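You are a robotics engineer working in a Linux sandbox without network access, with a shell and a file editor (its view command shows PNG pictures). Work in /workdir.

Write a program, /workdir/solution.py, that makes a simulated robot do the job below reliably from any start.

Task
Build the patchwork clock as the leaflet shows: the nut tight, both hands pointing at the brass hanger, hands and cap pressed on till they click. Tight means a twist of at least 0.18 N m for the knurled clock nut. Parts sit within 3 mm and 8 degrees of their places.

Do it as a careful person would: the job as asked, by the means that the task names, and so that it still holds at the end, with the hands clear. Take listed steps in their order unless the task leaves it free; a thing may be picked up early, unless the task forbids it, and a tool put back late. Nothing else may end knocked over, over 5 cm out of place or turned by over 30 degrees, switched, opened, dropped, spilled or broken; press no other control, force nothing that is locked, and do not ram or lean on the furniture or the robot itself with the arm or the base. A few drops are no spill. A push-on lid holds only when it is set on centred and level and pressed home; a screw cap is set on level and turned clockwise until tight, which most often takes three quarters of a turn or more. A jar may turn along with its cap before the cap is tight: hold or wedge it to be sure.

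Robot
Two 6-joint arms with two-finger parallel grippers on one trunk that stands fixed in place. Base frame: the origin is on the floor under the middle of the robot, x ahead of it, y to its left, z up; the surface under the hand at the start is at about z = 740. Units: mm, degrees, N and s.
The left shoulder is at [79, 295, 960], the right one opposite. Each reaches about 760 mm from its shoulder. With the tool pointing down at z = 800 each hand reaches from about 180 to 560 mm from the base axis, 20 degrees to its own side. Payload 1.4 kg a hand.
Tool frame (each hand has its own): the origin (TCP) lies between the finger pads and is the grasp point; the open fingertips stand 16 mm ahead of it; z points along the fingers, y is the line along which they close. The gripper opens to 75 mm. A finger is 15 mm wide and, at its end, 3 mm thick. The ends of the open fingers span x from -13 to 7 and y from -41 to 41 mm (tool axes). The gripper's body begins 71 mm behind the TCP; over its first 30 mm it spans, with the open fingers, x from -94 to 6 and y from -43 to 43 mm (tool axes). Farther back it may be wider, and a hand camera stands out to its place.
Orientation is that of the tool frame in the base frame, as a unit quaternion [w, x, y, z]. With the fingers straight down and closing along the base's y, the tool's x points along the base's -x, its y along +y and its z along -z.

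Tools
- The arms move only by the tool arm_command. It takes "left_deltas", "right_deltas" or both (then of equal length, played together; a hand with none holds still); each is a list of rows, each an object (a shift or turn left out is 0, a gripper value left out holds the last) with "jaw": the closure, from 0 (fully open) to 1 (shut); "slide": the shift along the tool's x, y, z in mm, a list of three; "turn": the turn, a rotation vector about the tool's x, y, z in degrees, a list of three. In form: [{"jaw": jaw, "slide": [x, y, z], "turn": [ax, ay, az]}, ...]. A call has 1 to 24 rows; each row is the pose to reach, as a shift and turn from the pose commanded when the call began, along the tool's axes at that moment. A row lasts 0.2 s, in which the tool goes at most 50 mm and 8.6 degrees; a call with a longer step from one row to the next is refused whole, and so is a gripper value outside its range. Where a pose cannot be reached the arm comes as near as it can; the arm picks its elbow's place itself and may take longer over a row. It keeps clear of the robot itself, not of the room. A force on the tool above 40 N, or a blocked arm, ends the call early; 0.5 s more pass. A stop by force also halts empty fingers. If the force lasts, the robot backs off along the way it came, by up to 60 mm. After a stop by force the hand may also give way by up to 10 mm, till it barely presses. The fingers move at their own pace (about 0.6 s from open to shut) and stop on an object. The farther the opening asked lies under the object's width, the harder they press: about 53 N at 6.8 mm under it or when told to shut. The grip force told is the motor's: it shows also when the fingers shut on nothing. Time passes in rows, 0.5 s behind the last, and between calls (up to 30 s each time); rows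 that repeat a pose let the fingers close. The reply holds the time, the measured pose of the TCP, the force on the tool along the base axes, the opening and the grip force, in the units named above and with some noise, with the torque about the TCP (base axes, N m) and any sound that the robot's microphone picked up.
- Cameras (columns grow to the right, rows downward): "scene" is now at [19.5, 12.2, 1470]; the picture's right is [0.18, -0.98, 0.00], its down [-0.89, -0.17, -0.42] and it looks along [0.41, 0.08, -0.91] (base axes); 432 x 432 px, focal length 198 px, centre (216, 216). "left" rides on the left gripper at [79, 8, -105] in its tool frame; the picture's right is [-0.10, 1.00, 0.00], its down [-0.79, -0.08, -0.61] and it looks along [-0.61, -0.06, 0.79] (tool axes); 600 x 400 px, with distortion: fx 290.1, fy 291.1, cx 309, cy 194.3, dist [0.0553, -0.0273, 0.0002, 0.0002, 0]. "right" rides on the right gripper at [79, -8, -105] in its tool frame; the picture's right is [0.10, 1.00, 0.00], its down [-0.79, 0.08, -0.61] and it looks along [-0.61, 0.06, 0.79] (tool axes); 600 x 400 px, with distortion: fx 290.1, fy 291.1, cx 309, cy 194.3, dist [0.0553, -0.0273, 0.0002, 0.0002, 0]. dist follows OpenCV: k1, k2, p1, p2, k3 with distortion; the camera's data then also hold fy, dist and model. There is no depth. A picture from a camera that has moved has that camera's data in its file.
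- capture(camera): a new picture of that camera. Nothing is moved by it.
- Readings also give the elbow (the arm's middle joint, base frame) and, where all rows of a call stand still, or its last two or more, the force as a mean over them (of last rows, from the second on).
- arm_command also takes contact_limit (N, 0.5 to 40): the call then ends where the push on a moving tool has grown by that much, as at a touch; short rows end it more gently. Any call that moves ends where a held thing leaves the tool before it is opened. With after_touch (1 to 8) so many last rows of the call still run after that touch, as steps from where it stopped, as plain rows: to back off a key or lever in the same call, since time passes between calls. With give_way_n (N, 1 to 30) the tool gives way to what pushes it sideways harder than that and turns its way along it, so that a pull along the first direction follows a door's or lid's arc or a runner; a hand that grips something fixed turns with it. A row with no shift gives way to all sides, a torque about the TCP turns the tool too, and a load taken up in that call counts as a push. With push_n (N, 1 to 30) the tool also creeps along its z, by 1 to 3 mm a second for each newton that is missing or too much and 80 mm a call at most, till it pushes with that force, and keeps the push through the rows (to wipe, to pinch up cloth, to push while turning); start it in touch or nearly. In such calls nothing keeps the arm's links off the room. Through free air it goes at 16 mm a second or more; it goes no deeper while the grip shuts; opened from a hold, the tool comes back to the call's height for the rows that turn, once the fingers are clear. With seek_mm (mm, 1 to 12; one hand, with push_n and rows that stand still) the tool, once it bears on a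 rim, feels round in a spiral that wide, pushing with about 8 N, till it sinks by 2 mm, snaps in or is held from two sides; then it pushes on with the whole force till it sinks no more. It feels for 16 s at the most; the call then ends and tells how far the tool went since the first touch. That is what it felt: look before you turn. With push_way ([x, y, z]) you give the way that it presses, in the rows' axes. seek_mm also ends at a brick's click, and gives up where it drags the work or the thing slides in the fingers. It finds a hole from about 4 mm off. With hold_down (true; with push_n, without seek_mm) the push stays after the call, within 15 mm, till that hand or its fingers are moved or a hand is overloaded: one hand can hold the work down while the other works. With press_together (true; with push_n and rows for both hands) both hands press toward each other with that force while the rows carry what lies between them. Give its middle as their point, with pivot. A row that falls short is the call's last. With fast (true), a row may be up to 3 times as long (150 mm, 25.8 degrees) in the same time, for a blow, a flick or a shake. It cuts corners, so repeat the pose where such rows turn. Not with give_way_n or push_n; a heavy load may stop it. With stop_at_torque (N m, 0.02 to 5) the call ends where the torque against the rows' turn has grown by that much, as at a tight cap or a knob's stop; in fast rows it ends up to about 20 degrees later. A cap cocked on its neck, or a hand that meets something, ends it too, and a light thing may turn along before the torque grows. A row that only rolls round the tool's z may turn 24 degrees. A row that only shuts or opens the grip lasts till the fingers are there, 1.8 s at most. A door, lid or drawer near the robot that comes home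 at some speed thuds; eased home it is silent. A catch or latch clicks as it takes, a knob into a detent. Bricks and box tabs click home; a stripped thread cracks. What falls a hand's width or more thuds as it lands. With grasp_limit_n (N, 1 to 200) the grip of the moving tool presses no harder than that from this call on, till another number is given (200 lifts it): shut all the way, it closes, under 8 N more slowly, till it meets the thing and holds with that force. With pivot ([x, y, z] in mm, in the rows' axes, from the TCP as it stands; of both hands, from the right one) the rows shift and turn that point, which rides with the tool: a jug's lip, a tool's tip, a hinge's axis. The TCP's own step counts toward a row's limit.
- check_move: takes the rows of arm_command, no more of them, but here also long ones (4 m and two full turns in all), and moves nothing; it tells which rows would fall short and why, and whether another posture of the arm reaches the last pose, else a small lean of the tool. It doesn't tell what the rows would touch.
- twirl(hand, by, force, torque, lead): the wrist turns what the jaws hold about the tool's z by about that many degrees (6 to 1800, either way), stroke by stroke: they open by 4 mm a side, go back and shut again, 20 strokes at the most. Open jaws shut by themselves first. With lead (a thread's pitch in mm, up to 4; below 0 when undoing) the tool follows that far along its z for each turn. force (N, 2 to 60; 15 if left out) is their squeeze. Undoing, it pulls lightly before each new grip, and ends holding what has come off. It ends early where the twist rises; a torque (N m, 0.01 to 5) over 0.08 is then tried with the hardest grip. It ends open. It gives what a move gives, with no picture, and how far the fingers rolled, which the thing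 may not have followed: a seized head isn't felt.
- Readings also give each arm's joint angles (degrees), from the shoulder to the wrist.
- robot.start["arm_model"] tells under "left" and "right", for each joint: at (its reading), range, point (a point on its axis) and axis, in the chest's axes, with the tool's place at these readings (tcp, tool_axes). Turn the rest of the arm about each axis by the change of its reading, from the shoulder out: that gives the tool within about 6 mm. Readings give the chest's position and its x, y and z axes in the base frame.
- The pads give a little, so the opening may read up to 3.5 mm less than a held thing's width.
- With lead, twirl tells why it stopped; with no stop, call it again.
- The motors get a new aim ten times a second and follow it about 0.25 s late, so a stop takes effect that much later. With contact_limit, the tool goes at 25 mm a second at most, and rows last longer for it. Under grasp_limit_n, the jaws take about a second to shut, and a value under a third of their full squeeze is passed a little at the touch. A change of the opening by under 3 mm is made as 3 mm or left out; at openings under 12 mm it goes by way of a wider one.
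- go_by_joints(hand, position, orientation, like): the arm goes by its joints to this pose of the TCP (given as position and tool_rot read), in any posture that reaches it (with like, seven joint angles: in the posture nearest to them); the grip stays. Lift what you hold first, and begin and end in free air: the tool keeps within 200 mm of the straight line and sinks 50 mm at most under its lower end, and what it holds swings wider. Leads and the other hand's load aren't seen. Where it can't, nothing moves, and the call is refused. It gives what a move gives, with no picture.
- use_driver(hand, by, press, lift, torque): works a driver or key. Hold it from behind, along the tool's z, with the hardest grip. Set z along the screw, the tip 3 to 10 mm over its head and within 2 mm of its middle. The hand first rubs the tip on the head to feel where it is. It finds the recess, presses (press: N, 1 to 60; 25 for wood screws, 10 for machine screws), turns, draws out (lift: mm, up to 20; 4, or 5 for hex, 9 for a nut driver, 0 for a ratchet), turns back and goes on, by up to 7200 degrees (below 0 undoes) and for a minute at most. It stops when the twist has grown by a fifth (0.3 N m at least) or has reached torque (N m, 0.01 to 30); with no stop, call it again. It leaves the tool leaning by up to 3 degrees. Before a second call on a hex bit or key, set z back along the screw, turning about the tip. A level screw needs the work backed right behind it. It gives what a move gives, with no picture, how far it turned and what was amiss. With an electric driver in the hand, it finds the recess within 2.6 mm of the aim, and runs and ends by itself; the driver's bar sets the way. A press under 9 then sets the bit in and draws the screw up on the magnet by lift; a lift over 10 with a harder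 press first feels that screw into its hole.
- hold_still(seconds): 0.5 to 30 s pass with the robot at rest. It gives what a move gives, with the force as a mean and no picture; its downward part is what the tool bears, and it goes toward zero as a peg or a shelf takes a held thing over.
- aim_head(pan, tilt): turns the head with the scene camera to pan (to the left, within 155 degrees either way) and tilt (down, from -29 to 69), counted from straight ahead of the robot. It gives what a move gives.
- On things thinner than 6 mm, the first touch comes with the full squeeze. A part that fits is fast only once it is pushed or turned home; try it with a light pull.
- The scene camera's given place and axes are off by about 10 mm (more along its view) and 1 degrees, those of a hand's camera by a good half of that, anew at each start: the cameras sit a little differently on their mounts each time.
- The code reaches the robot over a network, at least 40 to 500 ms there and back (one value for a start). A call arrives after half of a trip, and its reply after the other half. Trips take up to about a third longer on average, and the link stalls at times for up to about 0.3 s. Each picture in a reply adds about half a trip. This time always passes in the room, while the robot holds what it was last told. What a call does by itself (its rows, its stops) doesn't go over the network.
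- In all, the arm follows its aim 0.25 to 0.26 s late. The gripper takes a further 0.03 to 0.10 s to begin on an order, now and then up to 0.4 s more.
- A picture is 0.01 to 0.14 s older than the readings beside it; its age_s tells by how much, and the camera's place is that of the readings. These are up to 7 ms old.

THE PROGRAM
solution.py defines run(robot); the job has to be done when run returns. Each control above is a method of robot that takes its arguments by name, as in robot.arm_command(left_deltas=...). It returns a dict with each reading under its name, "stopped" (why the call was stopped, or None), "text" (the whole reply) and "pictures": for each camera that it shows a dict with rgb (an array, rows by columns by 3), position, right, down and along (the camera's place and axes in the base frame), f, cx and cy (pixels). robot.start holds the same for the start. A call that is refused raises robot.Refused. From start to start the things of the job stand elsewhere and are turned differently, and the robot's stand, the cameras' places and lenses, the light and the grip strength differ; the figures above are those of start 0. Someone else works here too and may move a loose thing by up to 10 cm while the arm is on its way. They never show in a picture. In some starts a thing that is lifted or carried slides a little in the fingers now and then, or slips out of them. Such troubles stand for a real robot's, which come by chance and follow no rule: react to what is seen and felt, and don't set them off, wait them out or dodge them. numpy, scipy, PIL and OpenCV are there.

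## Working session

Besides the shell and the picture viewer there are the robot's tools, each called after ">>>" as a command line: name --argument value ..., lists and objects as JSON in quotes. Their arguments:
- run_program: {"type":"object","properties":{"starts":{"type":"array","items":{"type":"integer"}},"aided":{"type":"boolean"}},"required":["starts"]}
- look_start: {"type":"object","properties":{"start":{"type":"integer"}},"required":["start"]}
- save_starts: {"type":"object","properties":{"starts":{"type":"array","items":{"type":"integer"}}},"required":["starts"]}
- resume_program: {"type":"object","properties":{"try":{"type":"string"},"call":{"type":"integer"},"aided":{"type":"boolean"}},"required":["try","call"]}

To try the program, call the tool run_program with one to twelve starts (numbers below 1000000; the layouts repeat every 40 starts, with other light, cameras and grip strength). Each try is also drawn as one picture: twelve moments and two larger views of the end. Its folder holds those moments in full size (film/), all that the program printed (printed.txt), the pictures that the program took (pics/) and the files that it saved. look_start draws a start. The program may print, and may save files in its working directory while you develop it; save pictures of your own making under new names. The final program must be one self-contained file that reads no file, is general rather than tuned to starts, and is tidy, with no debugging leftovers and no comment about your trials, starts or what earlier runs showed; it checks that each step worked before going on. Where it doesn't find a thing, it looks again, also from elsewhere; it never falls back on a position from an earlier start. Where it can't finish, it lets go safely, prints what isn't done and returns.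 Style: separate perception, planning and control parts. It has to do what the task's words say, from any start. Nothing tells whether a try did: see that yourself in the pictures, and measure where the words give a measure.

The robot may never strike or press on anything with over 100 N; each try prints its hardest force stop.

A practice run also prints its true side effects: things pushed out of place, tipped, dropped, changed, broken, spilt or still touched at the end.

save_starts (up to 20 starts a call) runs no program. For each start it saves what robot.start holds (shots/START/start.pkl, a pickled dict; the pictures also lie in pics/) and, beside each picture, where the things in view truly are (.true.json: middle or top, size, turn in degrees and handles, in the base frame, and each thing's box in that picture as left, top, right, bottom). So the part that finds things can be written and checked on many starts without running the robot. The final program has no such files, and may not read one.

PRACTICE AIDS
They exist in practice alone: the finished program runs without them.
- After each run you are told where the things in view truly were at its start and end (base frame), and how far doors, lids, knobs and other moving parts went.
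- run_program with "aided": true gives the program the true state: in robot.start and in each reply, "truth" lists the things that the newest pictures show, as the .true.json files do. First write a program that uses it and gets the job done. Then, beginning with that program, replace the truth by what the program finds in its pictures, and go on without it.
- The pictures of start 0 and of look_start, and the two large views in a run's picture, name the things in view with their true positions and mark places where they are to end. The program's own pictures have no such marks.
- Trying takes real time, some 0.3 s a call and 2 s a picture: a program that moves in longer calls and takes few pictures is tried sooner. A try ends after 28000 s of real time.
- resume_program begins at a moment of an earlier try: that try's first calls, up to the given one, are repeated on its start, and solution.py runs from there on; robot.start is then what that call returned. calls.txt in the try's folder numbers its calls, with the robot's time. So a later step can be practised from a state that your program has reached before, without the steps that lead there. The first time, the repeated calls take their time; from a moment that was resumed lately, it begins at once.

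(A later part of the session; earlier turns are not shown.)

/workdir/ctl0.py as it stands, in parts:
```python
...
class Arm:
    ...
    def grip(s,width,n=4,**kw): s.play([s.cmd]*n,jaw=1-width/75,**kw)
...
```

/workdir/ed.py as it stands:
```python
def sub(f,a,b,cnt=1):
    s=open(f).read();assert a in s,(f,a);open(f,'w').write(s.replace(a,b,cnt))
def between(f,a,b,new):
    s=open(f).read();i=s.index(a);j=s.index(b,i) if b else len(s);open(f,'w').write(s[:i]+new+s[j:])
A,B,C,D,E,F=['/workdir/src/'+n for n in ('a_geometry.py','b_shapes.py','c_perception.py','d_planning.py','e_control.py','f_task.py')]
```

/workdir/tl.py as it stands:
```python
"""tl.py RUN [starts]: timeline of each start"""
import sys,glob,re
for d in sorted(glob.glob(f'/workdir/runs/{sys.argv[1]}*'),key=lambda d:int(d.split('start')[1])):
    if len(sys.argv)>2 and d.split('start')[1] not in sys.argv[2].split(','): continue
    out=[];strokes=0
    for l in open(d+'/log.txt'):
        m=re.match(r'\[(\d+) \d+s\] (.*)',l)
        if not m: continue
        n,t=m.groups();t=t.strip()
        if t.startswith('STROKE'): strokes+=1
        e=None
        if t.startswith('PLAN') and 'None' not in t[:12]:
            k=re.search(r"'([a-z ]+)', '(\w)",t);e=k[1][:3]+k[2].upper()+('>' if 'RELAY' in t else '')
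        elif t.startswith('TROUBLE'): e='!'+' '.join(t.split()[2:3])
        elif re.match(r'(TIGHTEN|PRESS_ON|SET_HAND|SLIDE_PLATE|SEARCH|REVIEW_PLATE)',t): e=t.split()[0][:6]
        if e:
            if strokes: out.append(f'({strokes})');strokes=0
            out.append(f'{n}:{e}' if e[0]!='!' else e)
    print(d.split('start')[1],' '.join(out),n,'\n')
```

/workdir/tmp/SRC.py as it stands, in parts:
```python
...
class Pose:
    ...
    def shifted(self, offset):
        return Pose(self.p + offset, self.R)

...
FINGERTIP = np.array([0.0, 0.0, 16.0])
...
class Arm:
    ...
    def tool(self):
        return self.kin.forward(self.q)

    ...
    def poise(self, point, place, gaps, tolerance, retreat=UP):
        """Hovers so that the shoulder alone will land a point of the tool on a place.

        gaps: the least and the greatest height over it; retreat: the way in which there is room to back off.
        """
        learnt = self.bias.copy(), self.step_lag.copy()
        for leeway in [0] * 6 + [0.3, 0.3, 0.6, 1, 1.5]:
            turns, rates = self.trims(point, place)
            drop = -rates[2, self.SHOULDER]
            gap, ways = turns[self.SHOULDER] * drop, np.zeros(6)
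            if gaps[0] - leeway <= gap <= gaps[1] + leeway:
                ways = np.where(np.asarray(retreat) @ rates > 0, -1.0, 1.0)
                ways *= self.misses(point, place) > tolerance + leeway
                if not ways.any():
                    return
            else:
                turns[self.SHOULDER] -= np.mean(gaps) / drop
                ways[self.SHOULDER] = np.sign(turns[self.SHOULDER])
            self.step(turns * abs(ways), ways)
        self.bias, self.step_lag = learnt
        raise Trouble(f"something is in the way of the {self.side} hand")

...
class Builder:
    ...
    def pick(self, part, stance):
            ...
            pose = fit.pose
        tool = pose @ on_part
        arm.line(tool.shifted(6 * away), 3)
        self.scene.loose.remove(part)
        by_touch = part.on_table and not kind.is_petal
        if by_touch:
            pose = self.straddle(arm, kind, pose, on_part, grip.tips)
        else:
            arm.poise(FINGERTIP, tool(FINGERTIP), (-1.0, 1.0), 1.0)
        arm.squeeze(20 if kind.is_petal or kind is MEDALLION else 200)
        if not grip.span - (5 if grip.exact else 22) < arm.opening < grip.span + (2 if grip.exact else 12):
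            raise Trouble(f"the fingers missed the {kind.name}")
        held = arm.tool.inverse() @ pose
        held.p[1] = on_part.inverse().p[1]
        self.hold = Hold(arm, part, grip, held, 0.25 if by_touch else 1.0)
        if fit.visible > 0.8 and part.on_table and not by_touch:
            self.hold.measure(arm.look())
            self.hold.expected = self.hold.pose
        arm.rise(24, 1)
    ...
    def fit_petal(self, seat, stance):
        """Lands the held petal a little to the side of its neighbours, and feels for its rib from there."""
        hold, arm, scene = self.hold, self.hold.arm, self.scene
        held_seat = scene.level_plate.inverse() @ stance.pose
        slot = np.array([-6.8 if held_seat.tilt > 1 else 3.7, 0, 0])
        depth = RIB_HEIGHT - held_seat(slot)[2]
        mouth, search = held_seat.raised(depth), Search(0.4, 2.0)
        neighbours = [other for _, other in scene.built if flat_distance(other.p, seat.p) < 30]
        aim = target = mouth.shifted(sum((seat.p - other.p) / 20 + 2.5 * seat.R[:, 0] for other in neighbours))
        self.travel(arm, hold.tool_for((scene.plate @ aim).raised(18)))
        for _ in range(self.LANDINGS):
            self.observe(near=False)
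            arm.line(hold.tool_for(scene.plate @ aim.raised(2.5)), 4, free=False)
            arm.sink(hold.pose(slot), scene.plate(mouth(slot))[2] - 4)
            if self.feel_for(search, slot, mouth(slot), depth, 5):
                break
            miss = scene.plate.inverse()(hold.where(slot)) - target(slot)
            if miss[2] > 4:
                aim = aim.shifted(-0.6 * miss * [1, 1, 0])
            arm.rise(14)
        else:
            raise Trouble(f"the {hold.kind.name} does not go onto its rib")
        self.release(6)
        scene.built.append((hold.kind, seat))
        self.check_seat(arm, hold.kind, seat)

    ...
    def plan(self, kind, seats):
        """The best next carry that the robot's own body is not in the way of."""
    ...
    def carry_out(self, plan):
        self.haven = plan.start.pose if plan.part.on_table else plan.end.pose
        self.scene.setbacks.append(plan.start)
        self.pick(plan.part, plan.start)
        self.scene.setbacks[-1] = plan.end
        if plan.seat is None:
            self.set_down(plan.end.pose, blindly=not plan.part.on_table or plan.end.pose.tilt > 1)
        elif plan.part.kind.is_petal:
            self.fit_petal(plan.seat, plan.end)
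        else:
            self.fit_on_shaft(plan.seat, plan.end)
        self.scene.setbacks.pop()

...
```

```bash
cd /workdir && cat src/b_shapes.py && W=220 ./lg 037_start12 "hold|squeeze|PLAN|sight|poised|FELT" 650 900 | head -70
```

```text
# ======================================================================== the kit and the gripper


def prism(outline, bottom, top):
    outline = np.asarray(outline, float)
    return np.vstack([np.c_[outline, np.full(len(outline), float(z))] for z in (bottom, top)])


def mirrored(half):
    return list(half) + [(x, -y) for x, y in reversed(half) if y]


def circle(radius, corners=24):
    a = np.arange(corners) * 2 * np.pi / corners
    return radius * np.c_[np.cos(a), np.sin(a)]


def cylinder(radius, bottom, top, corners=24):
    return prism(circle(radius, corners), bottom, top)


class Kind:
    """A sort of part, as convex solids. Its frame lies in its underside, x toward a wide end or a point."""

    def __init__(self, name, colour, solids, hole=0.0, count=1):
        self.name, self.colour, self.solids, self.hole, self.count = name, colour, solids, hole, count
        points = np.vstack(solids)
        self.height = float(points[:, 2].max())
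        self.radius = float(np.hypot(points[:, 0], points[:, 1]).max())
        self.is_petal, self.is_hand = name.endswith("petal"), name.endswith("hand")
        self.is_round = not (self.is_petal or self.is_hand)
        self.depth_spread = 1.5 if self.is_petal else 0.1       # only a large outline tells how far away it is
        self.middle = np.array([0.35 * self.radius if self.is_hand else 4.0 * self.is_petal, 0, self.height / 2])

    def overturned(self, pose):
        """The pose with the same outline and the other side up."""
        return pose @ Pose(UP * (10.5 if self.is_petal else self.height), rot_x(180))

    def at(self, pose):
        return [pose(solid) for solid in self.solids]


PETAL_OUTLINE = np.array(mirrored([(-29.45, 5.8), (18.7, 18.65), (23.4, 16.9), (27.2, 11.7), (29.45, 3.8)]))
PETAL_BODY = np.vstack([prism(PETAL_OUTLINE, 0, 10.5), prism(0.4 * PETAL_OUTLINE, 11.5, 12)])
PETAL_COLOURS = ("red", "yellow", "green", "blue", "purple", "pink")
PETALS = [Kind(colour + " petal", colour, [PETAL_BODY], count=2) for colour in PETAL_COLOURS]
HUB = cylinder(9.0, 0, 6.2)
MEDALLION = Kind("medallion", "cream", [cylinder(28.0, 0, 8, 36)], hole=5.3)
NUT = Kind("nut", "brass", [cylinder(12.6, 0, 8)], hole=5.2)
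HOUR_HAND = Kind("hour hand", "black", [HUB, prism(mirrored([(7, 3.05), (35, 6), (50, 0)]), 0.6, 2)], hole=3.55)
MINUTE_HAND = Kind("minute hand", "black", [HUB, prism(mirrored([(7, 3.0), (53.3, 4), (76, 0)]), 0.6, 2)], hole=2.55)
CAP = Kind("cap", "orange", [np.vstack([cylinder(7.3, 0, 8), cylinder(3.6, 9.2, 9.5, 12)])], hole=1.5)
FASTENERS = [NUT, HOUR_HAND, MINUTE_HAND, CAP]
KINDS = [*PETALS, MEDALLION, *FASTENERS]            # in the leaflet's order

# The plate's frame lies in its face, at the shaft, with x toward the hanger.
TABLE_HEIGHT = 740.0
FACE_HEIGHT = TABLE_HEIGHT + 23.5
PLATE_RADIUS = 94.0
PLATE_DISC = np.vstack([cylinder(PLATE_RADIUS, -6.8, -0.9, 96), cylinder(PLATE_RADIUS - 0.9, -7.7, 0, 96)])
HANGER = prism(mirrored([(90, 11), (113, 11), (118.5, 9.5), (122.5, 5.5), (124, 0)]), -5.5, -2.5)
RIB_HEIGHT = 5.4
RIBS = [prism(mirrored([(47.45, 2), (66.8, 2)]), 0, RIB_HEIGHT) @ rot_z(-30 * hour).T for hour in range(12)]
PETAL_SEATS = [level_pose(rot_z(-30 * hour)[:, 0] * 53.5, -30 * hour) for hour in range(12)]
SHAFT_STEPS = [(1.2, 50.5), (2.25, 45.5), (3.25, 37.5), (4.9, 28.7)]        # the radius and the top of each
SHAFT = [cylinder(radius, 0, top, 12) for radius, top in SHAFT_STEPS]
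SHAFT_HEIGHT = SHAFT_STEPS[0][1]
SEATS = {kind: PETAL_SEATS[hour::6] for hour, kind in enumerate(PETALS)}
SEATS.update({kind: [Pose([0, 0, height])] for kind, height in (
    (MEDALLION, 12.0), (NUT, 20.0), (HOUR_HAND, 30.0), (MINUTE_HAND, 38.0), (CAP, 46.0))})
FREE_DROPS = {MEDALLION: 12.0, NUT: 24.7, HOUR_HAND: 31.5, MINUTE_HAND: 40.0, CAP: 47.0}    # how low each goes with no force

# One finger in tool axes, y counted from its pad: the edges that the hand camera sees, and its bulk.
FINGER_EDGES = np.array([[5.64, 17.05, -34.5], [5.61, 12.05, -22.5], [5.45, 7.67, -11.6], [5.44, 2.73, 15.86],
                         [4.54, 0.34, 16.03], [-5.62, 0.28, 15.94], [-18.41, 0.25, 1.66], [-28.4, 0.92, -9.5],
                         [-49.51, 2.18, -34.5]])
FINGER_SOLIDS = [np.array([[5.5, 0, 16], [5.5, 2.8, 16], [-5.6, 0, 16], [-5.6, 2.8, 16],
                           [5.5, 0, -11.6], [5.5, 7.7, -11.6], [-30, 0, -11.6], [-30, 7.7, -11.6]]),
                 np.array([[5.5, 0, -11.6], [5.5, 7.7, -11.6], [-30, 0, -11.6], [-30, 7.7, -11.6],
                           [6, 0, -72], [6, 34, -62], [6, 34, -72], [-82, 0, -72], [-82, 24, -72]])]
PAD_OUTLINE = np.array([[5.5, 0, -11.6], [5.5, 0, 16], [-5.6, 0, 16], [-30, 0, -11.6]])
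PALM = prism(mirrored([(-94, 48), (10, 48)]), -100, -63)
CAMERA_BODY = np.array([[x, y, z] for y in (-30, 30) for x, z in ((62, -118), (96, -92), (110, -110), (76, -136))])
# What the robot keeps apart: points of the hand, each with its least distance to the platform and to the arm's foot.
HAND_SPHERES = np.array([[x, side * y, z, platform, foot] for side in (-1, 1) for x, y, z, platform, foot in (
    (95, 12, -122, 15, 62), (-6, 34, 0, 25, 64), (-1, 53, -54, 19, 81), (-85, 50, -59, 22, 84), (-42, 16, -65, 57, 116))])
KEEP_OUT_MIDDLE, KEEP_OUT_HALF_SIZE = np.array([0, 0, 823.5]), np.array([157, 427, 30.5])
PLATFORM_FRONT, PLATFORM_END, PLATFORM_HEIGHTS = 167.0, 420.0, (793.5, 854.0)      # the black slab under the arms
FINGERTIP = np.array([0.0, 0.0, 16.0])
FULL_OPENING = 75.0


def finger_points(points, opening):
    """The given points of a finger, for both fingers, in tool axes."""
    return [(points + [0, opening / 2, 0]) * [1, side, 1] for side in (-1, 1)]


def gripper_solids(opening):
    return [PALM] + [solid for piece in FINGER_SOLIDS for solid in finger_points(piece, opening)]


def filled(solid, steps):
    """Points on the straight lines between all corners of a convex solid."""
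    a, b = np.triu_indices(len(solid), 1)
    points = np.linspace(solid[a], solid[b], steps).reshape(-1, 3)
    return np.unique(np.round(points / 1.5), axis=0) * 1.5


FINGER_CLOUD = np.vstack([FINGER_SOLIDS[0], filled(FINGER_SOLIDS[0], 7), filled(FINGER_SOLIDS[1], 7)])
BODY_CLOUD = np.vstack([filled(PALM, 5), filled(CAMERA_BODY, 4)])


def gripper_cloud(opening):
    return np.vstack([BODY_CLOUD, *finger_points(FINGER_CLOUD, opening)])
[652 1463s] PLAN (pink petal, left, lean, 20, exact, True, cramp 0, from, [350.37, -23.04, 740. ], to, [508.23, 181.86, 763.5 ], seat, q, [-50., 39., 14., 17., -1., 1.], [-13., 44., -0., 35., -15., 48.] 0.1s
[658 1480s] sight [-1.95 -3.96 1.05 0. 0. 1.55]
[663 1490s] poised in 2 [0.05 0.44] gap -0.6
[664 1493s] squeeze 58.1
[665 1493s] hold [ 0.17 1.23 -1.32] rv[ 1.47 0.16 -0.18] ag 0.80 w 58.1
[670 1504s] hold [ 0.39 1.55 -1.17] rv[1. 0.05 0.07] ag 0.80 w 58.1
[674 1513s] hold [ 0.38 1.57 -1.31] rv[ 1.27 0.1 -0.58] ag 0.75 w 58.1
[677 1519s] hold [ 0.51 1.59 -1.29] rv[ 1.32 0.17 -0.79] ag 0.72 w 58.1
[680 1526s] hold [ 0.67 1.54 -1.28] rv[ 1.46 0.13 -0.77] ag 0.75 w 58.1
[683 1532s] hold [ 1.1 1.45 -1.27] rv[ 1.75 0.09 -0.66] ag 0.68 w 58.1
[686 1538s] hold [ 0.71 1.53 -1.29] rv[ 1.61 0.05 -0.67] ag 0.68 w 58.1
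[689 1544s] hold [ 0.63 1.62 -1.3 ] rv[ 1.54 0.15 -1.02] ag 0.62 w 58.1
[689 1544s] FELT False [2.02 0.27 0.57] TRUE [ 2.8 -0.8 6. ] -0 tilt 1
[692 1549s] hold [ 0.9 1.68 -1.25] rv[ 0.92 0.1 -0.24] ag 0.75 w 58.1
[696 1558s] hold [ 0.59 1.6 -1.3 ] rv[ 1.39 0.03 -0.71] ag 0.70 w 58.1
[699 1564s] hold [ 0.57 1.63 -1.3 ] rv[ 1.56 -0.02 -0.46] ag 0.70 w 58.1
[702 1571s] hold [ 1.31 1.48 -1.27] rv[ 1.59 -0.02 -0.44] ag 0.63 w 58.1
[705 1577s] hold [ 1.05 1.54 -1.28] rv[ 1.8 0.01 -0.77] ag 0.58 w 58.1
[708 1583s] hold [ 1.15 1.59 -1.27] rv[ 1.77 0.12 -0.88] ag 0.63 w 58.1
[711 1589s] hold [ 1.53 1.48 -1.26] rv[ 1.85 -0.05 -0.49] ag 0.61 w 58.1
[711 1589s] FELT False [ 0.36 -0.36 0.36] TRUE [ 1.9 -0.4 6. ] -1 tilt 1
[714 1594s] hold [ 0.88 1.71 -1.26] rv[ 1.08 0.04 -0.2 ] ag 0.81 w 58.1
[718 1602s] hold [ 0.62 1.66 -1.3 ] rv[ 1.68 0.04 -0.68] ag 0.75 w 58.1
[721 1609s] hold [ 1.28 1.49 -1.26] rv[ 2.14 -0.08 -0.46] ag 0.69 w 58.1
[724 1615s] hold [ 1.01 1.6 -1.27] rv[ 1.99 0.1 -0.67] ag 0.68 w 58.1
[727 1621s] hold [ 0.74 1.67 -1.29] rv[ 1.97 0.05 -0.64] ag 0.65 w 58.1
[730 1628s] hold [ 0.89 1.72 -1.28] rv[ 1.96 0.11 -0.91] ag 0.64 w 58.1
[733 1634s] hold [ 1.12 1.65 -1.27] rv[ 2.16 0.09 -0.91] ag 0.59 w 58.1
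[733 1634s] FELT False [1.35 0.07 0.43] TRUE [ 1.9 -0.4 6. ] -0 tilt 1
[736 1639s] hold [ 0.82 1.74 -1.28] rv[ 1.33 -0.02 -0.08] ag 0.80 w 58.1
[740 1647s] hold [ 1.01 1.69 -1.27] rv[ 2.13 0.16 -0.92] ag 0.72 w 58.1
[743 1654s] hold [ 1.25 1.63 -1.26] rv[ 2.37 -0. -0.81] ag 0.64 w 58.1
[746 1660s] hold [ 1.17 1.65 -1.26] rv[ 2.43 0.1 -0.82] ag 0.64 w 58.1
[749 1666s] hold [ 1.33 1.73 -1.25] rv[ 2.43 0.2 -1.16] ag 0.69 w 58.1
[752 1672s] hold [ 1. 1.81 -1.27] rv[ 2.46 0.25 -1.2 ] ag 0.62 w 58.1
[755 1679s] hold [ 1.22 1.75 -1.26] rv[ 2.51 0.15 -1.25] ag 0.65 w 58.1
[755 1679s] FELT False [ 1.42 -0.33 0.39] TRUE [ 1.9 -0.4 6. ] -0 tilt 1
[786 1757s] PLAN (pink petal, left, lean, 35, exact, True, cramp 0, from, [349.07, -18.42, 740. ], to, [505.34, 182.37, 763.5 ], seat, q, [-49., 32., 34., -10., -3., 3.], [ -8., 38., 14., 17., -28., 50.] 0.1s
[792 1775s] TROUBLE in sight_part the pink petal is no longer there
[803 1806s] PLAN (pink petal, right, lean, 25, exact, False, cramp 0, from, [349.02, 77.8 , 740. ], to, [310., 20., 740.], RELAY, q, [52., 46., 2., 17., 4., -6.], [52., 35., 24., 7., 2., -2.] 0.9s
[805 1813s] sight [ 2.73 5.79 -6.51 0. 0. 0.9 ]
[840 1902s] PLAN (pink petal, left, lean, 25, exact, False, cramp 0, from, [351.28, 74.34, 740. ], to, [410., 360., 740.], RELAY, q, [-42., 26., 40., 1., 8., -19.], [ 6., 24., 44., 1., 11., -25.] 1.2s
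[842 1911s] sight [ 0.75 -1.13 -0.74 0. 0. 0.26]
[848 1924s] poised in 3 [0.34 0.18] gap -0.4
[849 1926s] squeeze 57.8
[850 1926s] hold [ 0.48 0.12 -1.19] rv[ 1.51 0.13 -0.51] ag 0.66 w 57.8
[855 1937s] hold [ 0.32 1.12 -0.69] rv[ 0.97 -0.28 0.89] ag 0.75 w 57.8
[861 1950s] PLAN (pink petal, left, lean, 35, exact, True, cramp 0, from, [406.01, 359.72, 740. ], to, [505.37, 182.14, 763.5 ], seat, q, [ 10., 20., 56., -20., 0., 0.], [ -9., 38., 14., 17., -28., 50.] 0.1s
[863 1953s] TROUBLE in sight_part the pink petal is no longer there
[870 1970s] PLAN (pink petal, left, lean, 20, exact, True, cramp 0, from, [402.62, 359.92, 740. ], to, [505.37, 182.14, 763.5 ], seat, q, [10., 25., 40., 6., 0., 0.], [-13., 43., 1., 34., -15., 48.] 0.1s
[872 1978s] sight [ 4.26 0.32 -1.53 0. 0. 0.81]
[877 1988s] poised in 2 [0.26 0.57] gap -0.2
[878 1990s] squeeze 58.1
[879 1990s] hold [ 0.06 1.29 -0.8 ] rv[1.38 0.02 0.31] ag 0.72 w 58.1
[883 2000s] hold [ 0.28 1.65 -0.63] rv[ 1.71 -0.19 0.63] ag 0.79 w 58.1
[887 2008s] hold [ 0.45 1.61 -0.82] rv[ 1.56 -0.04 -0.41] ag 0.74 w 58.1
[890 2014s] hold [ 0.48 1.61 -0.82] rv[ 1.65 -0.06 -0.35] ag 0.77 w 58.1
[893 2020s] hold [ 0.98 1.48 -0.8 ] rv[ 2.03 -0.15 -0.19] ag 0.73 w 58.1
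[896 2026s] hold [ 0.58 1.55 -0.82] rv[ 1.84 -0.12 -0.09] ag 0.66 w 58.1
[899 2033s] hold [ 0.92 1.53 -0.8 ] rv[ 1.92 -0.08 -0.28] ag 0.59 w 58.1
```

```bash
cd /workdir && cat > tmp/e1.py <<'EOF'
from ed import *
sub(F,"self.haven = plan.start.pose if plan.part.on_table else plan.end.pose","self.haven = plan.start.pose if plan.seat else plan.end.pose")
sub(E,"for leeway in [0] * 6 + [0.3, 0.3, 0.6, 1, 1.5]:","for leeway in [0] * 5 + [0.3, 0.3, 0.6, 1, 1.5, 1.5]:")
sub(F,"""        else:
            arm.poise(FINGERTIP, tool(FINGERTIP), (-1.0, 1.0), 1.0)
""","""        elif grip.exact:
            arm.poise(FINGERTIP, tool(FINGERTIP), (-1.0, 1.0), 1.0)
        else:
            arm.poise(FINGERTIP, tool(FINGERTIP), (-1.2, 2.2), 1.5)
""")
sub(F,"""            if miss[2] > 4:
                aim = aim.shifted(-0.6 * miss * [1, 1, 0])
""","""            if miss[2] > 4:
                aim = aim.shifted(-0.6 * miss * [1, 1, 0])
            else:
                aim, target = (pose.shifted((mouth.p - target.p) / 2) for pose in (aim, target))
""")
EOF
PYTHONPATH=. python tmp/e1.py && python lint.py | grep -v "unused local"; W=200 ./lg 037_start12 "PLAN|TROUBLE|step|poised|squeeze|TEXT|line miss|sight|fit " 803 822; echo ------; W=220 ./lg 037_start12 "PLAN|TROUBLE|step|poised|squeeze|TEXT|line miss|sight|fit |sink" 985 1030
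```

```text
unused: []
unknown attrs: []
long 125 FREE_DROPS = {MEDALLION: 12.0, NUT: 24.7, HOUR_HAND: 31.5, MINUTE_HAND
long 126 screened = max(PLATFORM_FRONT + 15 - np.interp(PLATFORM_HEIGHTS, [near
long 125 return (max(place[0] - 470, 320 - place[0], abs(place[1]) - 250, 0 if 
long 129 scene.spread = np.float32([*under_hands, *(part.pose.p for part in sce
long 127 fit = fit_part(arm.look(), kind, pose, [3, 3, kind.depth_spread, 0.3, 
long 125 return self.height_held() < level + 3 and flat_distance(self.hold.wher
[803 1806s] fit pink petal ag 0.68 n 36 vis 0.84 [ 0.25 1.43 -2.57] [ 9.67 -1.13 -3.51]
[803 1806s] fit pink petal ag 0.88 n 28 vis 1.00 [-0.38 3.03 -1.31] [ 6.12 -2.76 -4.22]
[803 1806s] fit pink petal ag 0.74 n 43 vis 1.00 [ 0.75 0.61 -3.03] [ 8.05 -1.31 -3.84]
[803 1806s] fit pink petal ag 0.66 n 35 vis 0.84 [ 0.08 -0.23 -1.04] [ 2.71 -0.1 -0.61]
[803 1806s] fit pink petal ag 0.88 n 28 vis 1.00 [0.19 1.36 0.17] [-0.49 -0.56 -0.23]
[803 1806s] fit pink petal ag 0.82 n 47 vis 1.00 [ 1.04 -1.18 -1.34] [1.88 1.22 0.02]
[803 1806s] fit pink petal ag 0.70 n 37 vis 0.84 [ 0.38 1.42 -2.31] [ 5.86 -1.79 -2.28]
[803 1806s] fit pink petal ag 0.88 n 28 vis 1.00 [ 0.06 2.95 -0.96] [ 3.4 -3.07 -2.94]
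[803 1806s] fit pink petal ag 0.79 n 45 vis 1.00 [ 1.16 0.45 -2.72] [ 4.75 -1.39 -2.46]
[803 1806s] fit pink petal ag 0.68 n 36 vis 0.84 [-0.23 -0.28 -0.71] [ 2.55 0.12 -0.26]
[803 1806s] fit pink petal ag 0.88 n 28 vis 1.00 [0.14 1.51 0.31] [-0.54 -0.91 -0.14]
[803 1806s] fit pink petal ag 0.81 n 46 vis 1.00 [ 0.8 -1.24 -1.2 ] [1.13 0.88 0.23]
[803 1806s] fit pink petal ag 0.70 n 37 vis 0.84 [ 1.21 0.31 -3.81] [ 0.01 -2.89 -1.35]
[803 1806s] fit pink petal ag 0.84 n 27 vis 1.00 [ 0.09 1.56 -1.89] [-3.09 -3.41 -1.22]
[803 1806s] fit pink petal ag 0.81 n 46 vis 1.00 [ 1.87 -0.8 -3.68] [-1.26 -1.86 -1.23]
[803 1806s] fit pink petal ag 0.70 n 37 vis 0.84 [-0.13 -0.13 -1.03] [ 1.83 -0.82 -0.73]
[803 1806s] fit pink petal ag 0.84 n 27 vis 1.00 [0.24 1.49 0.33] [-1.18 -0.97 -0.39]
[803 1806s] fit pink petal ag 0.79 n 45 vis 1.00 [ 0.74 -1.31 -1.08] [0. 0.47 0.06]
[803 1806s] fit pink petal ag 0.72 n 38 vis 0.84 [ 0.29 0.46 -1.57] [ 3.8 -1.1 1.67]
[803 1806s] fit pink petal ag 0.84 n 27 vis 1.00 [ 0.07 2.35 -0.46] [ 2.94 -2.01 1.57]
[803 1806s] fit pink petal ag 0.82 n 47 vis 1.00 [ 1.43 0.08 -2.56] [ 4.81 -0.64 1.74]
[803 1806s] fit pink petal ag 0.68 n 36 vis 0.84 [-0.29 -0.13 -0.74] [ 1.8 -1.23 -0.95]
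[803 1806s] fit pink petal ag 0.88 n 28 vis 1.00 [0.18 1.63 0.35] [-0.93 -1.42 -0.34]
[803 1806s] fit pink petal ag 0.82 n 47 vis 1.00 [ 0.71 -1.11 -1.12] [ 0.95 0.23 -0.01]
[803 1806s] fit pink petal ag 0.55 n 27 vis 0.82 [-1.99 -1.55 0.43] [-5.81 21.48 1.79]
[803 1806s] fit pink petal ag 0.88 n 28 vis 1.00 [-0.24 -0.4 -3.27] [-20. -1.59 -4.21]
[803 1806s] fit pink petal ag 0.74 n 43 vis 1.00 [-1.11 -1.77 1.47] [-15.25 3.71 -4.9 ]
[803 1806s] fit pink petal ag 0.72 n 38 vis 0.84 [ 1.65 -1.05 -1.67] [-1.22 -1.55 -0.99]
[803 1806s] fit pink petal ag 0.88 n 28 vis 1.00 [0.43 0.51 0.09] [-4.1 -2.87 -1.32]
[803 1806s] fit pink petal ag 0.72 n 42 vis 1.00 [ 1.31 -2.35 -0.26] [-2.75 -0.84 -1.16]
[803 1806s] fit pink petal ag 0.66 n 35 vis 0.84 [ 0.01 0.4 -1.33] [ 7.68 0.35 -1.29]
[803 1806s] fit pink petal ag 0.88 n 28 vis 1.00 [ 0.24 2.4 -0.99] [ 2.54 -3.16 -3.57]
[803 1806s] fit pink petal ag 0.81 n 46 vis 1.00 [ 1.46 0.06 -2.96] [ 4.64 -1.38 -3.17]
[803 1806s] fit pink petal ag 0.74 n 39 vis 0.84 [-0.43 -0.19 -0.77] [ 2.36 -0.79 -0.98]
[803 1806s] fit pink petal ag 0.88 n 28 vis 1.00 [0.22 1.53 0.42] [-0.41 -0.82 -0.19]
[803 1806s] fit pink petal ag 0.79 n 45 vis 1.00 [ 0.69 -1.33 -1.17] [0.94 0.75 0.09]
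[803 1806s] fit pink petal ag 0.68 n 36 vis 0.84 [ 0.11 0.18 -1.95] [-0.21 -3.54 -3.09]
[803 1806s] fit pink petal ag 0.88 n 28 vis 1.00 [ 0.37 2.13 -1.13] [-2.1 -5.16 -3.47]
[803 1806s] fit pink petal ag 0.81 n 46 vis 1.00 [ 1.36 -0.51 -2.74] [-0.3 -3.3 -3.02]
[803 1806s] fit pink petal ag 0.68 n 36 vis 0.84 [-0.39 -0.3 -0.64] [ 2.26 0.01 -0.43]
[803 1806s] fit pink petal ag 0.88 n 28 vis 1.00 [0.23 1.49 0.37] [-0.63 -0.96 -0.25]
[803 1806s] fit pink petal ag 0.79 n 45 vis 1.00 [ 0.62 -1.4 -1.02] [0.7 0.74 0.06]
[803 1806s] fit pink petal ag 0.68 n 36 vis 0.84 [ 0.36 0.76 -1.91] [ 4.15 -1.1 -0.61]
[803 1806s] fit pink petal ag 0.88 n 28 vis 1.00 [ 0.33 2.39 -1.1 ] [-0.32 -4.14 -1.71]
[803 1806s] fit pink petal ag 0.79 n 45 vis 1.00 [ 1.6 0.03 -2.87] [ 1.99 -2.15 -1.26]
[803 1806s] fit pink petal ag 0.70 n 37 vis 0.84 [-0.3 -0.19 -1.02] [ 2.51 -1.76 -1.58]
[803 1806s] fit pink petal ag 0.88 n 28 vis 1.00 [0.21 1.44 0.41] [-0.63 -0.88 -0.15]
[803 1806s] fit pink petal ag 0.82 n 47 vis 1.00 [ 0.72 -1.36 -1.21] [0.96 0.62 0.03]
[803 1806s] PLAN (pink petal, right, lean, 25, exact, False, cramp 0, from, [349.02, 77.8 , 740. ], to, [310., 20., 740.], RELAY, q, [52., 46., 2., 17., 4., -6.], [52., 35., 24., 7., 2., -2.] 0.9s
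[805 1813s] sight [ 2.73 5.79 -6.51 0. 0. 0.9 ]
[806 1816s] line miss [ 0.9 -1.04 -0.46 -0.11 0.07 -0.34] F [-4.58 -6.48 1.8 ]
[807 1816s] fit pink petal ag 0.70 n 83 vis 1.00 [ 0.41 -0.01 1.72] [0.02 0.31 0.04]
[808 1819s] line miss [ 1.58 0.4 0.17 0.23 -0.25 -0.31] F [-4.1 -6.04 2. ]
[809 1821s] step J2+ want 0.80 got 0.41 (bias -0.09 lag 0.24 others 0.09
[810 1823s] step J2+ want 0.40 got 0.03 (bias -0.03 lag 0.30 others 0.06
[811 1825s] step J2+ want 0.39 got 0.01 (bias 0.03 lag 0.35 others 0.05
[812 1828s] step J2+ want 0.39 got 0.02 (bias 0.09 lag 0.35 others 0.03
[813 1830s] step J2+ want 0.38 got 0.00 (bias 0.15 lag 0.35 others 0.05
[814 1832s] step J2+ want 0.38 got 0.01 (bias 0.21 lag 0.35 others 0.01
[815 1834s] step J2+ want 0.37 got 0.00 (bias 0.27 lag 0.35 others 0.01
[816 1836s] step J2+ want 0.36 got -0.00 (bias 0.33 lag 0.35 others 0.06
[817 1839s] step J2+ want 0.36 got 0.00 (bias 0.39 lag 0.35 others 0.03
[818 1841s] step J2+ want 0.35 got 0.02 (bias 0.45 lag 0.35 others 0.04
[819 1843s] step J2+ want 0.35 got 0.01 (bias 0.50 lag 0.35 others 0.01
[819 1843s] TROUBLE in poise something is in the way of the right hand
[820 1844s] in step left
------
[985 2227s] line miss [-1.78 0.49 -1.83 -0.18 0.19 0.21] F [-7.97 -2.94 2.9 ]
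[986 2229s] step J2+ want 0.38 got 0.24 (bias -0.16 lag 0.20 others 0.13
[987 2232s] step J1+ want -0.13 got -0.03 (bias 0.03 lag 0.03 J4+ want -1.08 got -0.75 (bias -0.07 lag -0.25 others 0.05
[988 2234s] step J1+ want -0.09 got -0.07 (bias 0.03 lag 0.03 J4+ want -0.29 got -0.38 (bias -0.06 lag -0.24 others 0.04
[989 2236s] step J2+ want 0.21 got 0.16 (bias -0.15 lag 0.21 others 0.04
[989 2236s] poised in 4 [0.1 0.01] gap 3.4
[990 2238s] sink left 4.30 None
[991 2238s] fit nut ag 0.77 n 76 vis 1.00 [-1.93 1.05 -0.07] [-0.45 0.5 0. ]
[992 2241s] step J2- want -0.51 got -0.50 (bias -0.16 lag 0.21 others 0.16
[993 2243s] step J1+ want 0.08 got 0.11 (bias 0.02 lag 0.03 J4+ want 0.84 got 0.12 (bias 0.00 lag -0.18 others 0.09
[994 2245s] step J4+ want 0.66 got 0.14 (bias 0.06 lag -0.12 others 0.05
[995 2247s] step J1+ want -0.08 got -0.10 (bias 0.03 lag 0.03 J4+ want 0.60 got 0.05 (bias 0.12 lag -0.06 others 0.06
[996 2249s] step J4+ want 0.56 got 0.10 (bias 0.18 lag 0.00 others 0.08
[997 2252s] step J1+ want 0.10 got 0.12 (bias 0.02 lag 0.03 J4+ want 0.36 got 0.14 (bias 0.23 lag 0.05 others 0.04
[997 2252s] poised in 6 [0.23 0.8 ] gap 3.8
[998 2254s] sink left 4.38 None
[999 2254s] fit nut ag 0.79 n 78 vis 1.00 [ 0.33 0.89 -0.01] [-0.31 0.26 0. ]
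[1000 2256s] step J2- want -0.44 got -0.48 (bias -0.15 lag 0.21 others 0.12
[1001 2258s] step J4+ want 0.55 got 0.40 (bias 0.26 lag 0.08 others 0.12
[1001 2258s] poised in 2 [0.49 0.42] gap 3.7
[1002 2260s] sink left 4.12 None
[1003 2260s] fit nut ag 0.82 n 80 vis 1.00 [ 0.27 -1.02 -0.01] [-0.11 0.06 0. ]
[1004 2263s] squeeze 23.6
[1006 2267s] TEXT arm_command stopped in row 9 (left hand: the held thing left the tool; the commanded pose is now the measured one stopped in row 9 (left hand: the held thing left the tool; the commanded pose is now the
[1006 2267s] TROUBLE in pick the left arm stopped: stopped in row 9 (left hand: the held thing left the tool; the commanded pose is now the measured one
[1007 2268s] in step left
[1011 2275s] in step right
[1019 2296s] fit plate ag 0.75 n 235 vis 0.35
[1019 2296s] fit plate ag 0.81 n 141 vis 0.35
[1019 2296s] fit plate ag 0.76 n 246 vis 0.35
[1019 2296s] fit plate ag 0.75 n 233 vis 0.35
[1019 2296s] fit plate ag 0.81 n 142 vis 0.35
[1019 2296s] fit plate ag 0.77 n 247 vis 0.35
[1019 2296s] fit medallion ag 0.90 n 60 vis 0.45 [-1.08 -0.46 0.2 ] [-1.37 -0.31 0.12]
[1019 2296s] fit medallion ag 0.88 n 35 vis 0.54 [-0.7 -0.58 -0.32] [-0.55 -0.33 0.39]
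[1019 2296s] fit medallion ag 0.82 n 58 vis 0.47 [0.16 0.18 0.66] [-0.17 0.4 0.83]
[1027 2319s] fit nut ag 0.98 n 41 vis 1.00 [ 1.16 0.45 -0.39] [ 2.45 -12.89 -2.29]
[1027 2319s] fit nut ag 0.98 n 45 vis 1.00 [ 1.42 -0.18 -0.23] [ 1.89 -10.78 -1.95]
[1027 2319s] fit nut ag 1.00 n 34 vis 1.00 [ 0.7 -0.04 0.71] [ 3.03 -11.36 3.75]
[1027 2319s] fit nut ag 1.00 n 42 vis 1.00 [-0.21 0.43 -0.42] [-0.14 -1.37 -0.21]
[1027 2319s] fit nut ag 0.96 n 44 vis 1.00 [ 0.44 -0.05 -0.55] [-0.57 0.4 -0.47]
[1027 2319s] fit nut ag 1.00 n 34 vis 1.00 [0.53 0.02 0.46] [0.97 0.24 1.16]
[1027 2319s] fit nut ag 1.00 n 42 vis 1.00 [-0.62 1.14 -0.31] [ 7.15 -9.49 2.54]
[1027 2319s] fit nut ag 0.96 n 44 vis 1.00 [-0.02 0.55 -0.44] [ 6.55 -7.57 0.37]
[1027 2319s] fit nut ag 1.00 n 34 vis 1.00 [0.45 0.45 0.53] [ 8.25 -7.62 0.15]
[1027 2319s] fit nut ag 1.00 n 42 vis 1.00 [-0.24 0.45 -0.41] [-0.07 -1.2 1.03]
[1027 2319s] fit nut ag 0.98 n 45 vis 1.00 [ 0.36 -0.04 -0.45] [-0.55 0.59 -0.14]
[1027 2319s] fit nut ag 1.00 n 34 vis 1.00 [0.57 0.04 0.46] [ 1.04 0.53 -0.26]
[1027 2319s] fit nut ag 1.00 n 42 vis 1.00 [-1.41 1.22 0.3 ] [ 9.39 -9.62 0.16]
[1027 2319s] fit nut ag 0.96 n 44 vis 1.00 [-0.29 1.14 -0.11] [ 8.53 -8.04 -1.87]
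[1027 2319s] fit nut ag 1.00 n 34 vis 1.00 [0.19 0.96 1.1 ] [10.09 -7.64 -1.15]
[1027 2319s] fit nut ag 1.00 n 42 vis 1.00 [-0.34 0.41 -0.38] [ 0.24 -1.16 0.21]
[1027 2319s] fit nut ag 0.98 n 45 vis 1.00 [ 0.42 0.07 -0.54] [-0.67 0.41 -0.59]
[1027 2319s] fit nut ag 1.00 n 34 vis 1.00 [0.5 0.12 0.51] [0.87 0.67 0.25]
[1027 2319s] fit nut ag 1.00 n 42 vis 1.00 [-0.09 0.28 0.18] [ 6.58 -9.53 2.96]
[1027 2319s] fit nut ag 0.96 n 44 vis 1.00 [ 0.52 -0.63 -0.29] [ 6.52 -7.74 1.17]
[1027 2319s] fit nut ag 1.00 n 34 vis 1.00 [ 0.96 -0.95 1.04] [ 7.38 -7.79 3.78]
[1027 2319s] fit nut ag 1.00 n 42 vis 1.00 [-0.22 0.46 -0.4 ] [-0.16 -1.11 0.51]
[1027 2319s] fit nut ag 0.98 n 45 vis 1.00 [ 0.41 -0.08 -0.54] [-0.71 0.67 -0.46]
[1027 2319s] fit nut ag 1.00 n 34 vis 1.00 [ 0.54 -0.05 0.48] [0.91 0.57 0.69]
[1027 2319s] fit nut ag 0.98 n 41 vis 1.00 [0.62 0.11 0.25] [ 4.02 -12.21 4.26]
[1027 2319s] fit nut ag 0.96 n 44 vis 1.00 [ 1.19 -0.64 0.12] [ 3.58 -10.28 -1.12]
[1027 2319s] fit nut ag 1.00 n 34 vis 1.00 [ 1.21 -0.74 1.33] [ 4.52 -10.2 4.53]
[1027 2319s] fit nut ag 1.00 n 42 vis 1.00 [-0.4 0.41 -0.36] [-0.13 -1.54 0.68]
[1027 2319s] fit nut ag 0.96 n 44 vis 1.00 [ 0.35 -0.04 -0.55] [-1.02 -0.02 -0.47]
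[1027 2319s] fit nut ag 1.00 n 34 vis 1.00 [0.53 0. 0.53] [0.5 0.37 0.81]
[1027 2319s] fit nut ag 0.98 n 41 vis 1.00 [-1.75 0.57 0.47] [10.31 -1.4 -1.54]
[1027 2319s] fit nut ag 0.96 n 44 vis 1.00 [-0.96 1.13 0.08] [ 8.68 -0.88 3.47]
[1027 2319s] fit nut ag 1.00 n 34 vis 1.00 [-0.64 1.39 1.23] [9.72 0.48 2.67]
[1027 2319s] fit nut ag 0.98 n 41 vis 1.00 [-0.52 0.18 -0.38] [ 0.9 -0.9 -0.44]
[1027 2319s] fit nut ag 0.96 n 44 vis 1.00 [ 0.27 0.21 -0.55] [-0.61 0.1 1.03]
[1027 2319s] fit nut ag 1.00 n 34 vis 1.00 [0.34 0.4 0.49] [0.5 1.28 0.18]
[1027 2319s] fit nut ag 1.00 n 42 vis 1.00 [-0.5 0.91 0.09] [ 2.07 -10.78 1.96]
[1027 2319s] fit nut ag 0.98 n 45 vis 1.00 [ 0.23 0.22 -0.25] [ 1.85 -8.99 -1.26]
[1027 2319s] fit nut ag 1.00 n 34 vis 1.00 [0.73 0.06 0.98] [ 3.04 -9.14 2.53]
[1027 2319s] fit nut ag 1.00 n 42 vis 1.00 [-0.25 0.48 -0.35] [-0.32 -1.32 0.32]
[1027 2319s] fit nut ag 0.96 n 44 vis 1.00 [ 0.39 -0.08 -0.54] [-0.72 0.44 -0.58]
[1027 2319s] fit nut ag 1.00 n 34 vis 1.00 [ 0.56 -0.08 0.52] [0.81 0.36 0.35]
[1027 2319s] fit nut ag 1.00 n 42 vis 1.00 [ 0.38 -0.4 0.23] [ -1.92 -12.29 4.4 ]
[1027 2319s] fit nut ag 0.96 n 44 vis 1.00 [ 0.4 -1.37 0.04] [ -1.12 -10.53 -0.17]
[1027 2319s] fit nut ag 1.00 n 34 vis 1.00 [ 0.33 -1.48 1.23] [ 0.49 -11.43 1.51]
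[1027 2319s] fit nut ag 1.00 n 42 vis 1.00 [-0.01 0.54 -0.36] [-1.02 -1.01 0.94]
[1027 2319s] fit nut ag 0.96 n 44 vis 1.00 [ 0.2 -0.28 -0.49] [-0.57 0.76 -0.21]
[1027 2319s] fit nut ag 1.00 n 34 vis 1.00 [ 0.46 -0.37 0.52] [ 0.99 -0.11 0.01]
[1027 2319s] PLAN (nut, left, lean, 40, exact, True, cramp 0, from, [591.93, 537.47, 740. ], to, [390., 420., 740.], RELAY, q, [ 17., 69., -38., 40., 36., -59.], [ 21., 22., 60., -32., -0., 1.] 1.2s
[1030 2330s] sight [ 3.21 -0.14 -0.05 0. 0. 0. ]
```

```bash
cd /workdir && W=220 ./lg 037_start9 "PLAN|TROUBLE|step|poised|squeeze|TEXT|line miss|sight|fit |sink" 1070 1095; python tl.py 037 12; python tl.py 037 9
```

```text
[1072 2253s] PLAN (cap, right, lean, 5, exact, True, cramp 0, from, [ 314.85, -176.11, 740. ], to, [348.85, 38.18, 809.5 ], seat, q, [28., 27., 38., 21., 1., -6.], [ 50., 49., -20., 57., 0., 7.] 0.5s
[1074 2258s] TROUBLE in sight_part the cap has moved
[1074 2258s] PLAN (cap, right, lean, 5, exact, True, cramp 0, from, [ 327.7 , -206.63, 740. ], to, [348.85, 38.18, 809.5 ], seat, q, [20., 27., 38., 21., 0., 1.], [ 50., 49., -20., 57., 0., 7.] 0.4s
[1076 2260s] sight [ 1.99 -0.4 0.01 0. 0. 0. ]
[1077 2263s] line miss [ 7.45 -38.2 -1.85 -0.46 0.97 -5.77] F [ 1.07 -1.04 2.77]
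[1078 2263s] fit cap ag 0.97 n 58 vis 1.00 [-0.55 1.3 0.01] [-0.01 -0.01 0. ]
[1079 2268s] line miss [ 8.27 -38.09 -2.37 -0.19 0.8 -5.86] F [-0.74 -0.78 2.5 ]
[1080 2270s] step J1+ want 8.34 got 0.88 (bias 0.05 lag -0.01 J4- want -0.64 got -0.66 (bias -0.06 lag -0.08 others 1.42
[1081 2272s] step J1+ want 7.75 got 0.07 (bias 0.11 lag 0.05 others 1.59
[1082 2275s] step J1+ want 8.16 got 0.53 (bias 0.17 lag 0.11 others 1.85
[1083 2277s] step J1+ want 8.06 got 0.60 (bias 0.23 lag 0.17 others 1.73
[1084 2279s] step J1+ want 7.82 got 0.80 (bias 0.29 lag 0.23 others 1.47
[1085 2281s] step J1+ want 7.39 got 0.23 (bias 0.35 lag 0.29 others 1.46
[1086 2283s] step J1+ want 7.42 got 0.29 (bias 0.41 lag 0.35 others 1.71
[1087 2285s] step J1+ want 7.49 got 0.42 (bias 0.47 lag 0.35 others 1.61
[1088 2287s] step J1+ want 7.42 got 0.86 (bias 0.50 lag 0.35 others 1.41
[1089 2289s] step J1+ want 6.88 got -0.15 (bias 0.50 lag 0.35 others 1.60
[1090 2291s] step J1+ want 7.30 got 0.49 (bias 0.50 lag 0.35 others 1.62
[1090 2291s] TROUBLE in poise something is in the way of the right hand
[1091 2292s] in step left
12 76:redR> 102:redL 131:redL> 151:redL 174:yelL (1) 205:yelR> 230:yelL (2) 265:greL (1) 293:greL> 313:greL (2) 343:bluL (3) 376:bluL> !poise 396:REVIEW 404:SEARCH 412:bluL> !pick 428:REVIEW 436:SEARCH 443:bluL> 472:bluL (3) 506:purL (1) 534:purL 535:purL> 557:purL (3) 590:pinL !sight_part 593:SEARCH 599:pinL (1) 626:pinR> 652:pinL (20) !fit_petal 770:REVIEW 777:SEARCH 786:pinL !sight_part 792:SEARCH 803:pinR> !poise 823:REVIEW 832:SEARCH 840:pinL> 861:pinL !sight_part 863:SEARCH 870:pinL (5) 911:REVIEW 918:SLIDE_ 931:REVIEW 938:medL (2) 979:nutL> !pick 1011:REVIEW 1019:SEARCH 1027:nutL> 1051:nutL 1087:TIGHTE !poise 1209:REVIEW 1216:TIGHTE !twist !twist 1267:houR> 1295:houL (4) 1350:minR>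 1376:minL (14) 1467:capL 1531 

9 76:redR 102:redR (1) 134:yelR (2) 167:yelL> 193:yelR (2) 225:greL (2) 258:greR> 281:greR (4) 319:bluL (1) 351:bluR> 375:bluR (3) 410:purL (4) 450:purR 477:pinR (1) 509:pinL 512:pinL> 534:pinL (2) 571:REVIEW 577:SEARCH 585:REVIEW 591:SEARCH 627:pinL> !sight_part !carry 637:REVIEW 646:SEARCH 658:REVIEW 669:SLIDE_ 684:REVIEW 694:medL 738:nutL !sight_part 741:nutL 779:TIGHTE !twist 914:houR (1) 962:SET_HA 978:PRESS_ 1005:minR (4) 1050:capR> 1072:capR !sight_part 1074:capR !poise 1094:REVIEW 1103:SEARCH 1112:capR 1172 
```

```bash
cd /workdir && W=260 ./lg 037_start9 "." 1066 1081 | grep -v "fit cap" | head -50; sed -n 1070,1082p runs/037_start9/calls.txt 2>/dev/null | cut -c1-250; ls runs/037_start9 | head; cat harness.py | head -80
```

```text
[1066 2240s] hold [ 0.05 0.73 -0.03] rv[ 2.41 2.2 -89.82] ag 1.00 w 14.1
[1067 2244s] line miss [ 15.29 -37.59 -3.65 -1.01 0.88 -6.54] F [-2.48 -4.09 3.82]
[1068 2245s] sink left 3.73 [ -28.11 -215.3 -26.3 ] rv[ 2.53 2.26 50.52]
[1068 2245s] RELEASE
[1072 2253s] CHECKPOINT 1072 plan cap
[1072 2253s] PLAN (cap, right, lean, 5, exact, True, cramp 0, from, [ 314.85, -176.11, 740. ], to, [348.85, 38.18, 809.5 ], seat, q, [28., 27., 38., 21., 1., -6.], [ 50., 49., -20., 57., 0., 7.] 0.5s
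[1072 2253s] PICK
[1073 2258s] travel miss right [ 8.94 -37.87 -3.93 -0.73 1.22 -6.06]
[1074 2258s] TROUBLE in sight_part the cap has moved
[1074 2258s] CHECKPOINT 1074 plan cap
[1074 2258s] PLAN (cap, right, lean, 5, exact, True, cramp 0, from, [ 327.7 , -206.63, 740. ], to, [348.85, 38.18, 809.5 ], seat, q, [20., 27., 38., 21., 0., 1.], [ 50., 49., -20., 57., 0., 7.] 0.4s
[1074 2258s] PICK
[1075 2260s] travel miss right [ 6.78 -37.29 -2.86 -0.67 1.04 -5.19]
[1076 2260s] sight [ 1.99 -0.4 0.01 0. 0. 0. ]
[1077 2263s] line miss [ 7.45 -38.2 -1.85 -0.46 0.97 -5.77] F [ 1.07 -1.04 2.77]
[1079 2268s] line miss [ 8.27 -38.09 -2.37 -0.19 0.8 -5.86] F [-0.74 -0.78 2.5 ]
[1080 2270s] step J1+ want 8.34 got 0.88 (bias 0.05 lag -0.01 J4- want -0.64 got -0.66 (bias -0.06 lag -0.08 others 1.42
[1081 2272s] step J1+ want 7.75 got 0.07 (bias 0.11 lag 0.05 others 1.59
1070 2247.8 s arm_command
1071 2248.8 s arm_command
1072 2252.7 s arm_command
1073 2257.5 s arm_command
1074 2257.6 s capture
1075 2260.2 s arm_command
1076 2260.4 s capture
1077 2263.4 s arm_command
1078 2263.5 s capture
1079 2268.0 s arm_command
1080 2270.4 s arm_command
1081 2272.5 s arm_command
1082 2274.7 s arm_command
calls.txt
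film
film.png
log.txt
pics
printed.txt
replies.pkl
solution.py
state_1005.pkl
state_1019.pkl


# ======================================================================== DEV HARNESS
import pickle, io, base64, time, functools, traceback, re, os, zlib
np.set_printoptions(precision=2, suppress=True, linewidth=220)
LOGF = None
def log(*a):
    global LOGF
    if LOGF is None: LOGF = open('log.txt', 'w')
    print(f'[{SPY.n} {SPY.clock:.0f}s]', *a, file=LOGF); LOGF.flush()
class Spy:
    def __init__(s, robot, n=0):
        s.truth = []; s.limit = globals().get('LIMIT', 1300)
        s.robot, s.start, s.Refused, s.n, s.pics, s.clock = robot, robot.start, robot.Refused, n, 0, 0
        s.f = open('replies.pkl', 'wb'); s.keep(('start', {}, robot.start)); s.last = robot.start
    def keep(s, item):
        name, kw, r = item
        r = dict(r); r['pictures'] = {c: {**p, 'rgb': cv2.imencode('.png', p['rgb'], [cv2.IMWRITE_PNG_COMPRESSION, 1])[1]} for c, p in r.get('pictures', {}).items()}
        pickle.dump((s.n, name, kw, r), s.f); s.f.flush()
    def __getattr__(s, name):
        f = getattr(s.robot, name)
        def call(**kw):
            if s.n > s.limit: raise RuntimeError('call limit')
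            try: r = f(**kw)
            except s.Refused as e:
                log('REFUSED', name, e); raise
            s.n += 1; s.clock = r.get('clock', s.clock); s.keep((name, kw, r)); s.last = r
            if r.get('truth'): s.truth = r['truth']
            extra = [l for l in r['text'].splitlines() if not re.match(r'^(clock|left_|right_|chest|head pan|stops so far|pictures?\b|\w+ joints allow)', l.strip()) and l.strip()]
            if name != 'capture' and (extra or r['stopped']): log('  TEXT', name, r['stopped'], ' | '.join(extra)[:400])
            return r
        return call
def _shared():
    d = {}
    for i, k in enumerate(KINDS):
        d['K%d' % i] = k
        for j, g in enumerate(GRIPS[k]): d['G%d_%d' % (i, j)] = g
        for j, g in enumerate(PINCHES[k]): d['P%d_%d' % (i, j)] = g
    for i, s in enumerate(PETAL_SEATS): d['S%d' % i] = s
    for k, s in globals().get('SEATS', {}).items():
        for j, t in enumerate(s):
            if not k.is_petal: d['T%s%d' % (k.name, j)] = t
    return d
def dump_state(b):
    ids = {id(v): k for k, v in _shared().items() if k[0] not in 'GP'}; ids[id(SPY)] = 'robot'
    for k, v in globals().items():
        if isinstance(v, type) and v.__module__ == Pose.__module__: ids[id(v)] = 'C' + k
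    class P(pickle.Pickler):
        def persistent_id(s, o): return ids.get(id(o))
    f = io.BytesIO(); P(f, 2).dump(b); return f.getvalue()
def load_state(data, robot=None):
    d = _shared(); d['robot'] = robot
    class U(pickle.Unpickler):
        def persistent_load(s, k): return globals()[k[1:]] if k[0] == 'C' else d.get(k, GRIPS[PETALS[0]][0])
    b = U(io.BytesIO(data)).load()
    for k, v in vars(Scene()).items(): vars(b.scene).setdefault(k, v)
    for a in b.arms: vars(a.kin).setdefault('foot', Pose())
    return b
def checkpoint(b, tag=''):
    open('state_%d.pkl' % SPY.n, 'wb').write(dump_state(b)); log('CHECKPOINT', SPY.n, tag)
def wrap_(owner, name, before=None, after=None):
    g = globals(); f = g.get(name) if owner is None else getattr(g.get(owner), name, None)
    if f is None: return
    @functools.wraps(f)
    def w(*a, **k):
        c = before(*a, **k) if before else None
        try: r = f(*a, **k)
        except Trouble as e:
            if not getattr(e, 'told', 0): e.told = 1; log('TROUBLE in', name, e)
            raise
        if after: after(r, c, *a, **k)
        return r
    if owner is None: g[name] = w
    else: setattr(g[owner], name, w)
def pz(p): return f'{p.p} rv{to_rotvec(p.R)}'
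def fz(f): return f'ag {f.agreement:.2f} n {f.points} vis {f.visible:.2f}'
def install():
    for line in HOOKS: line()
HOOKS = []
```

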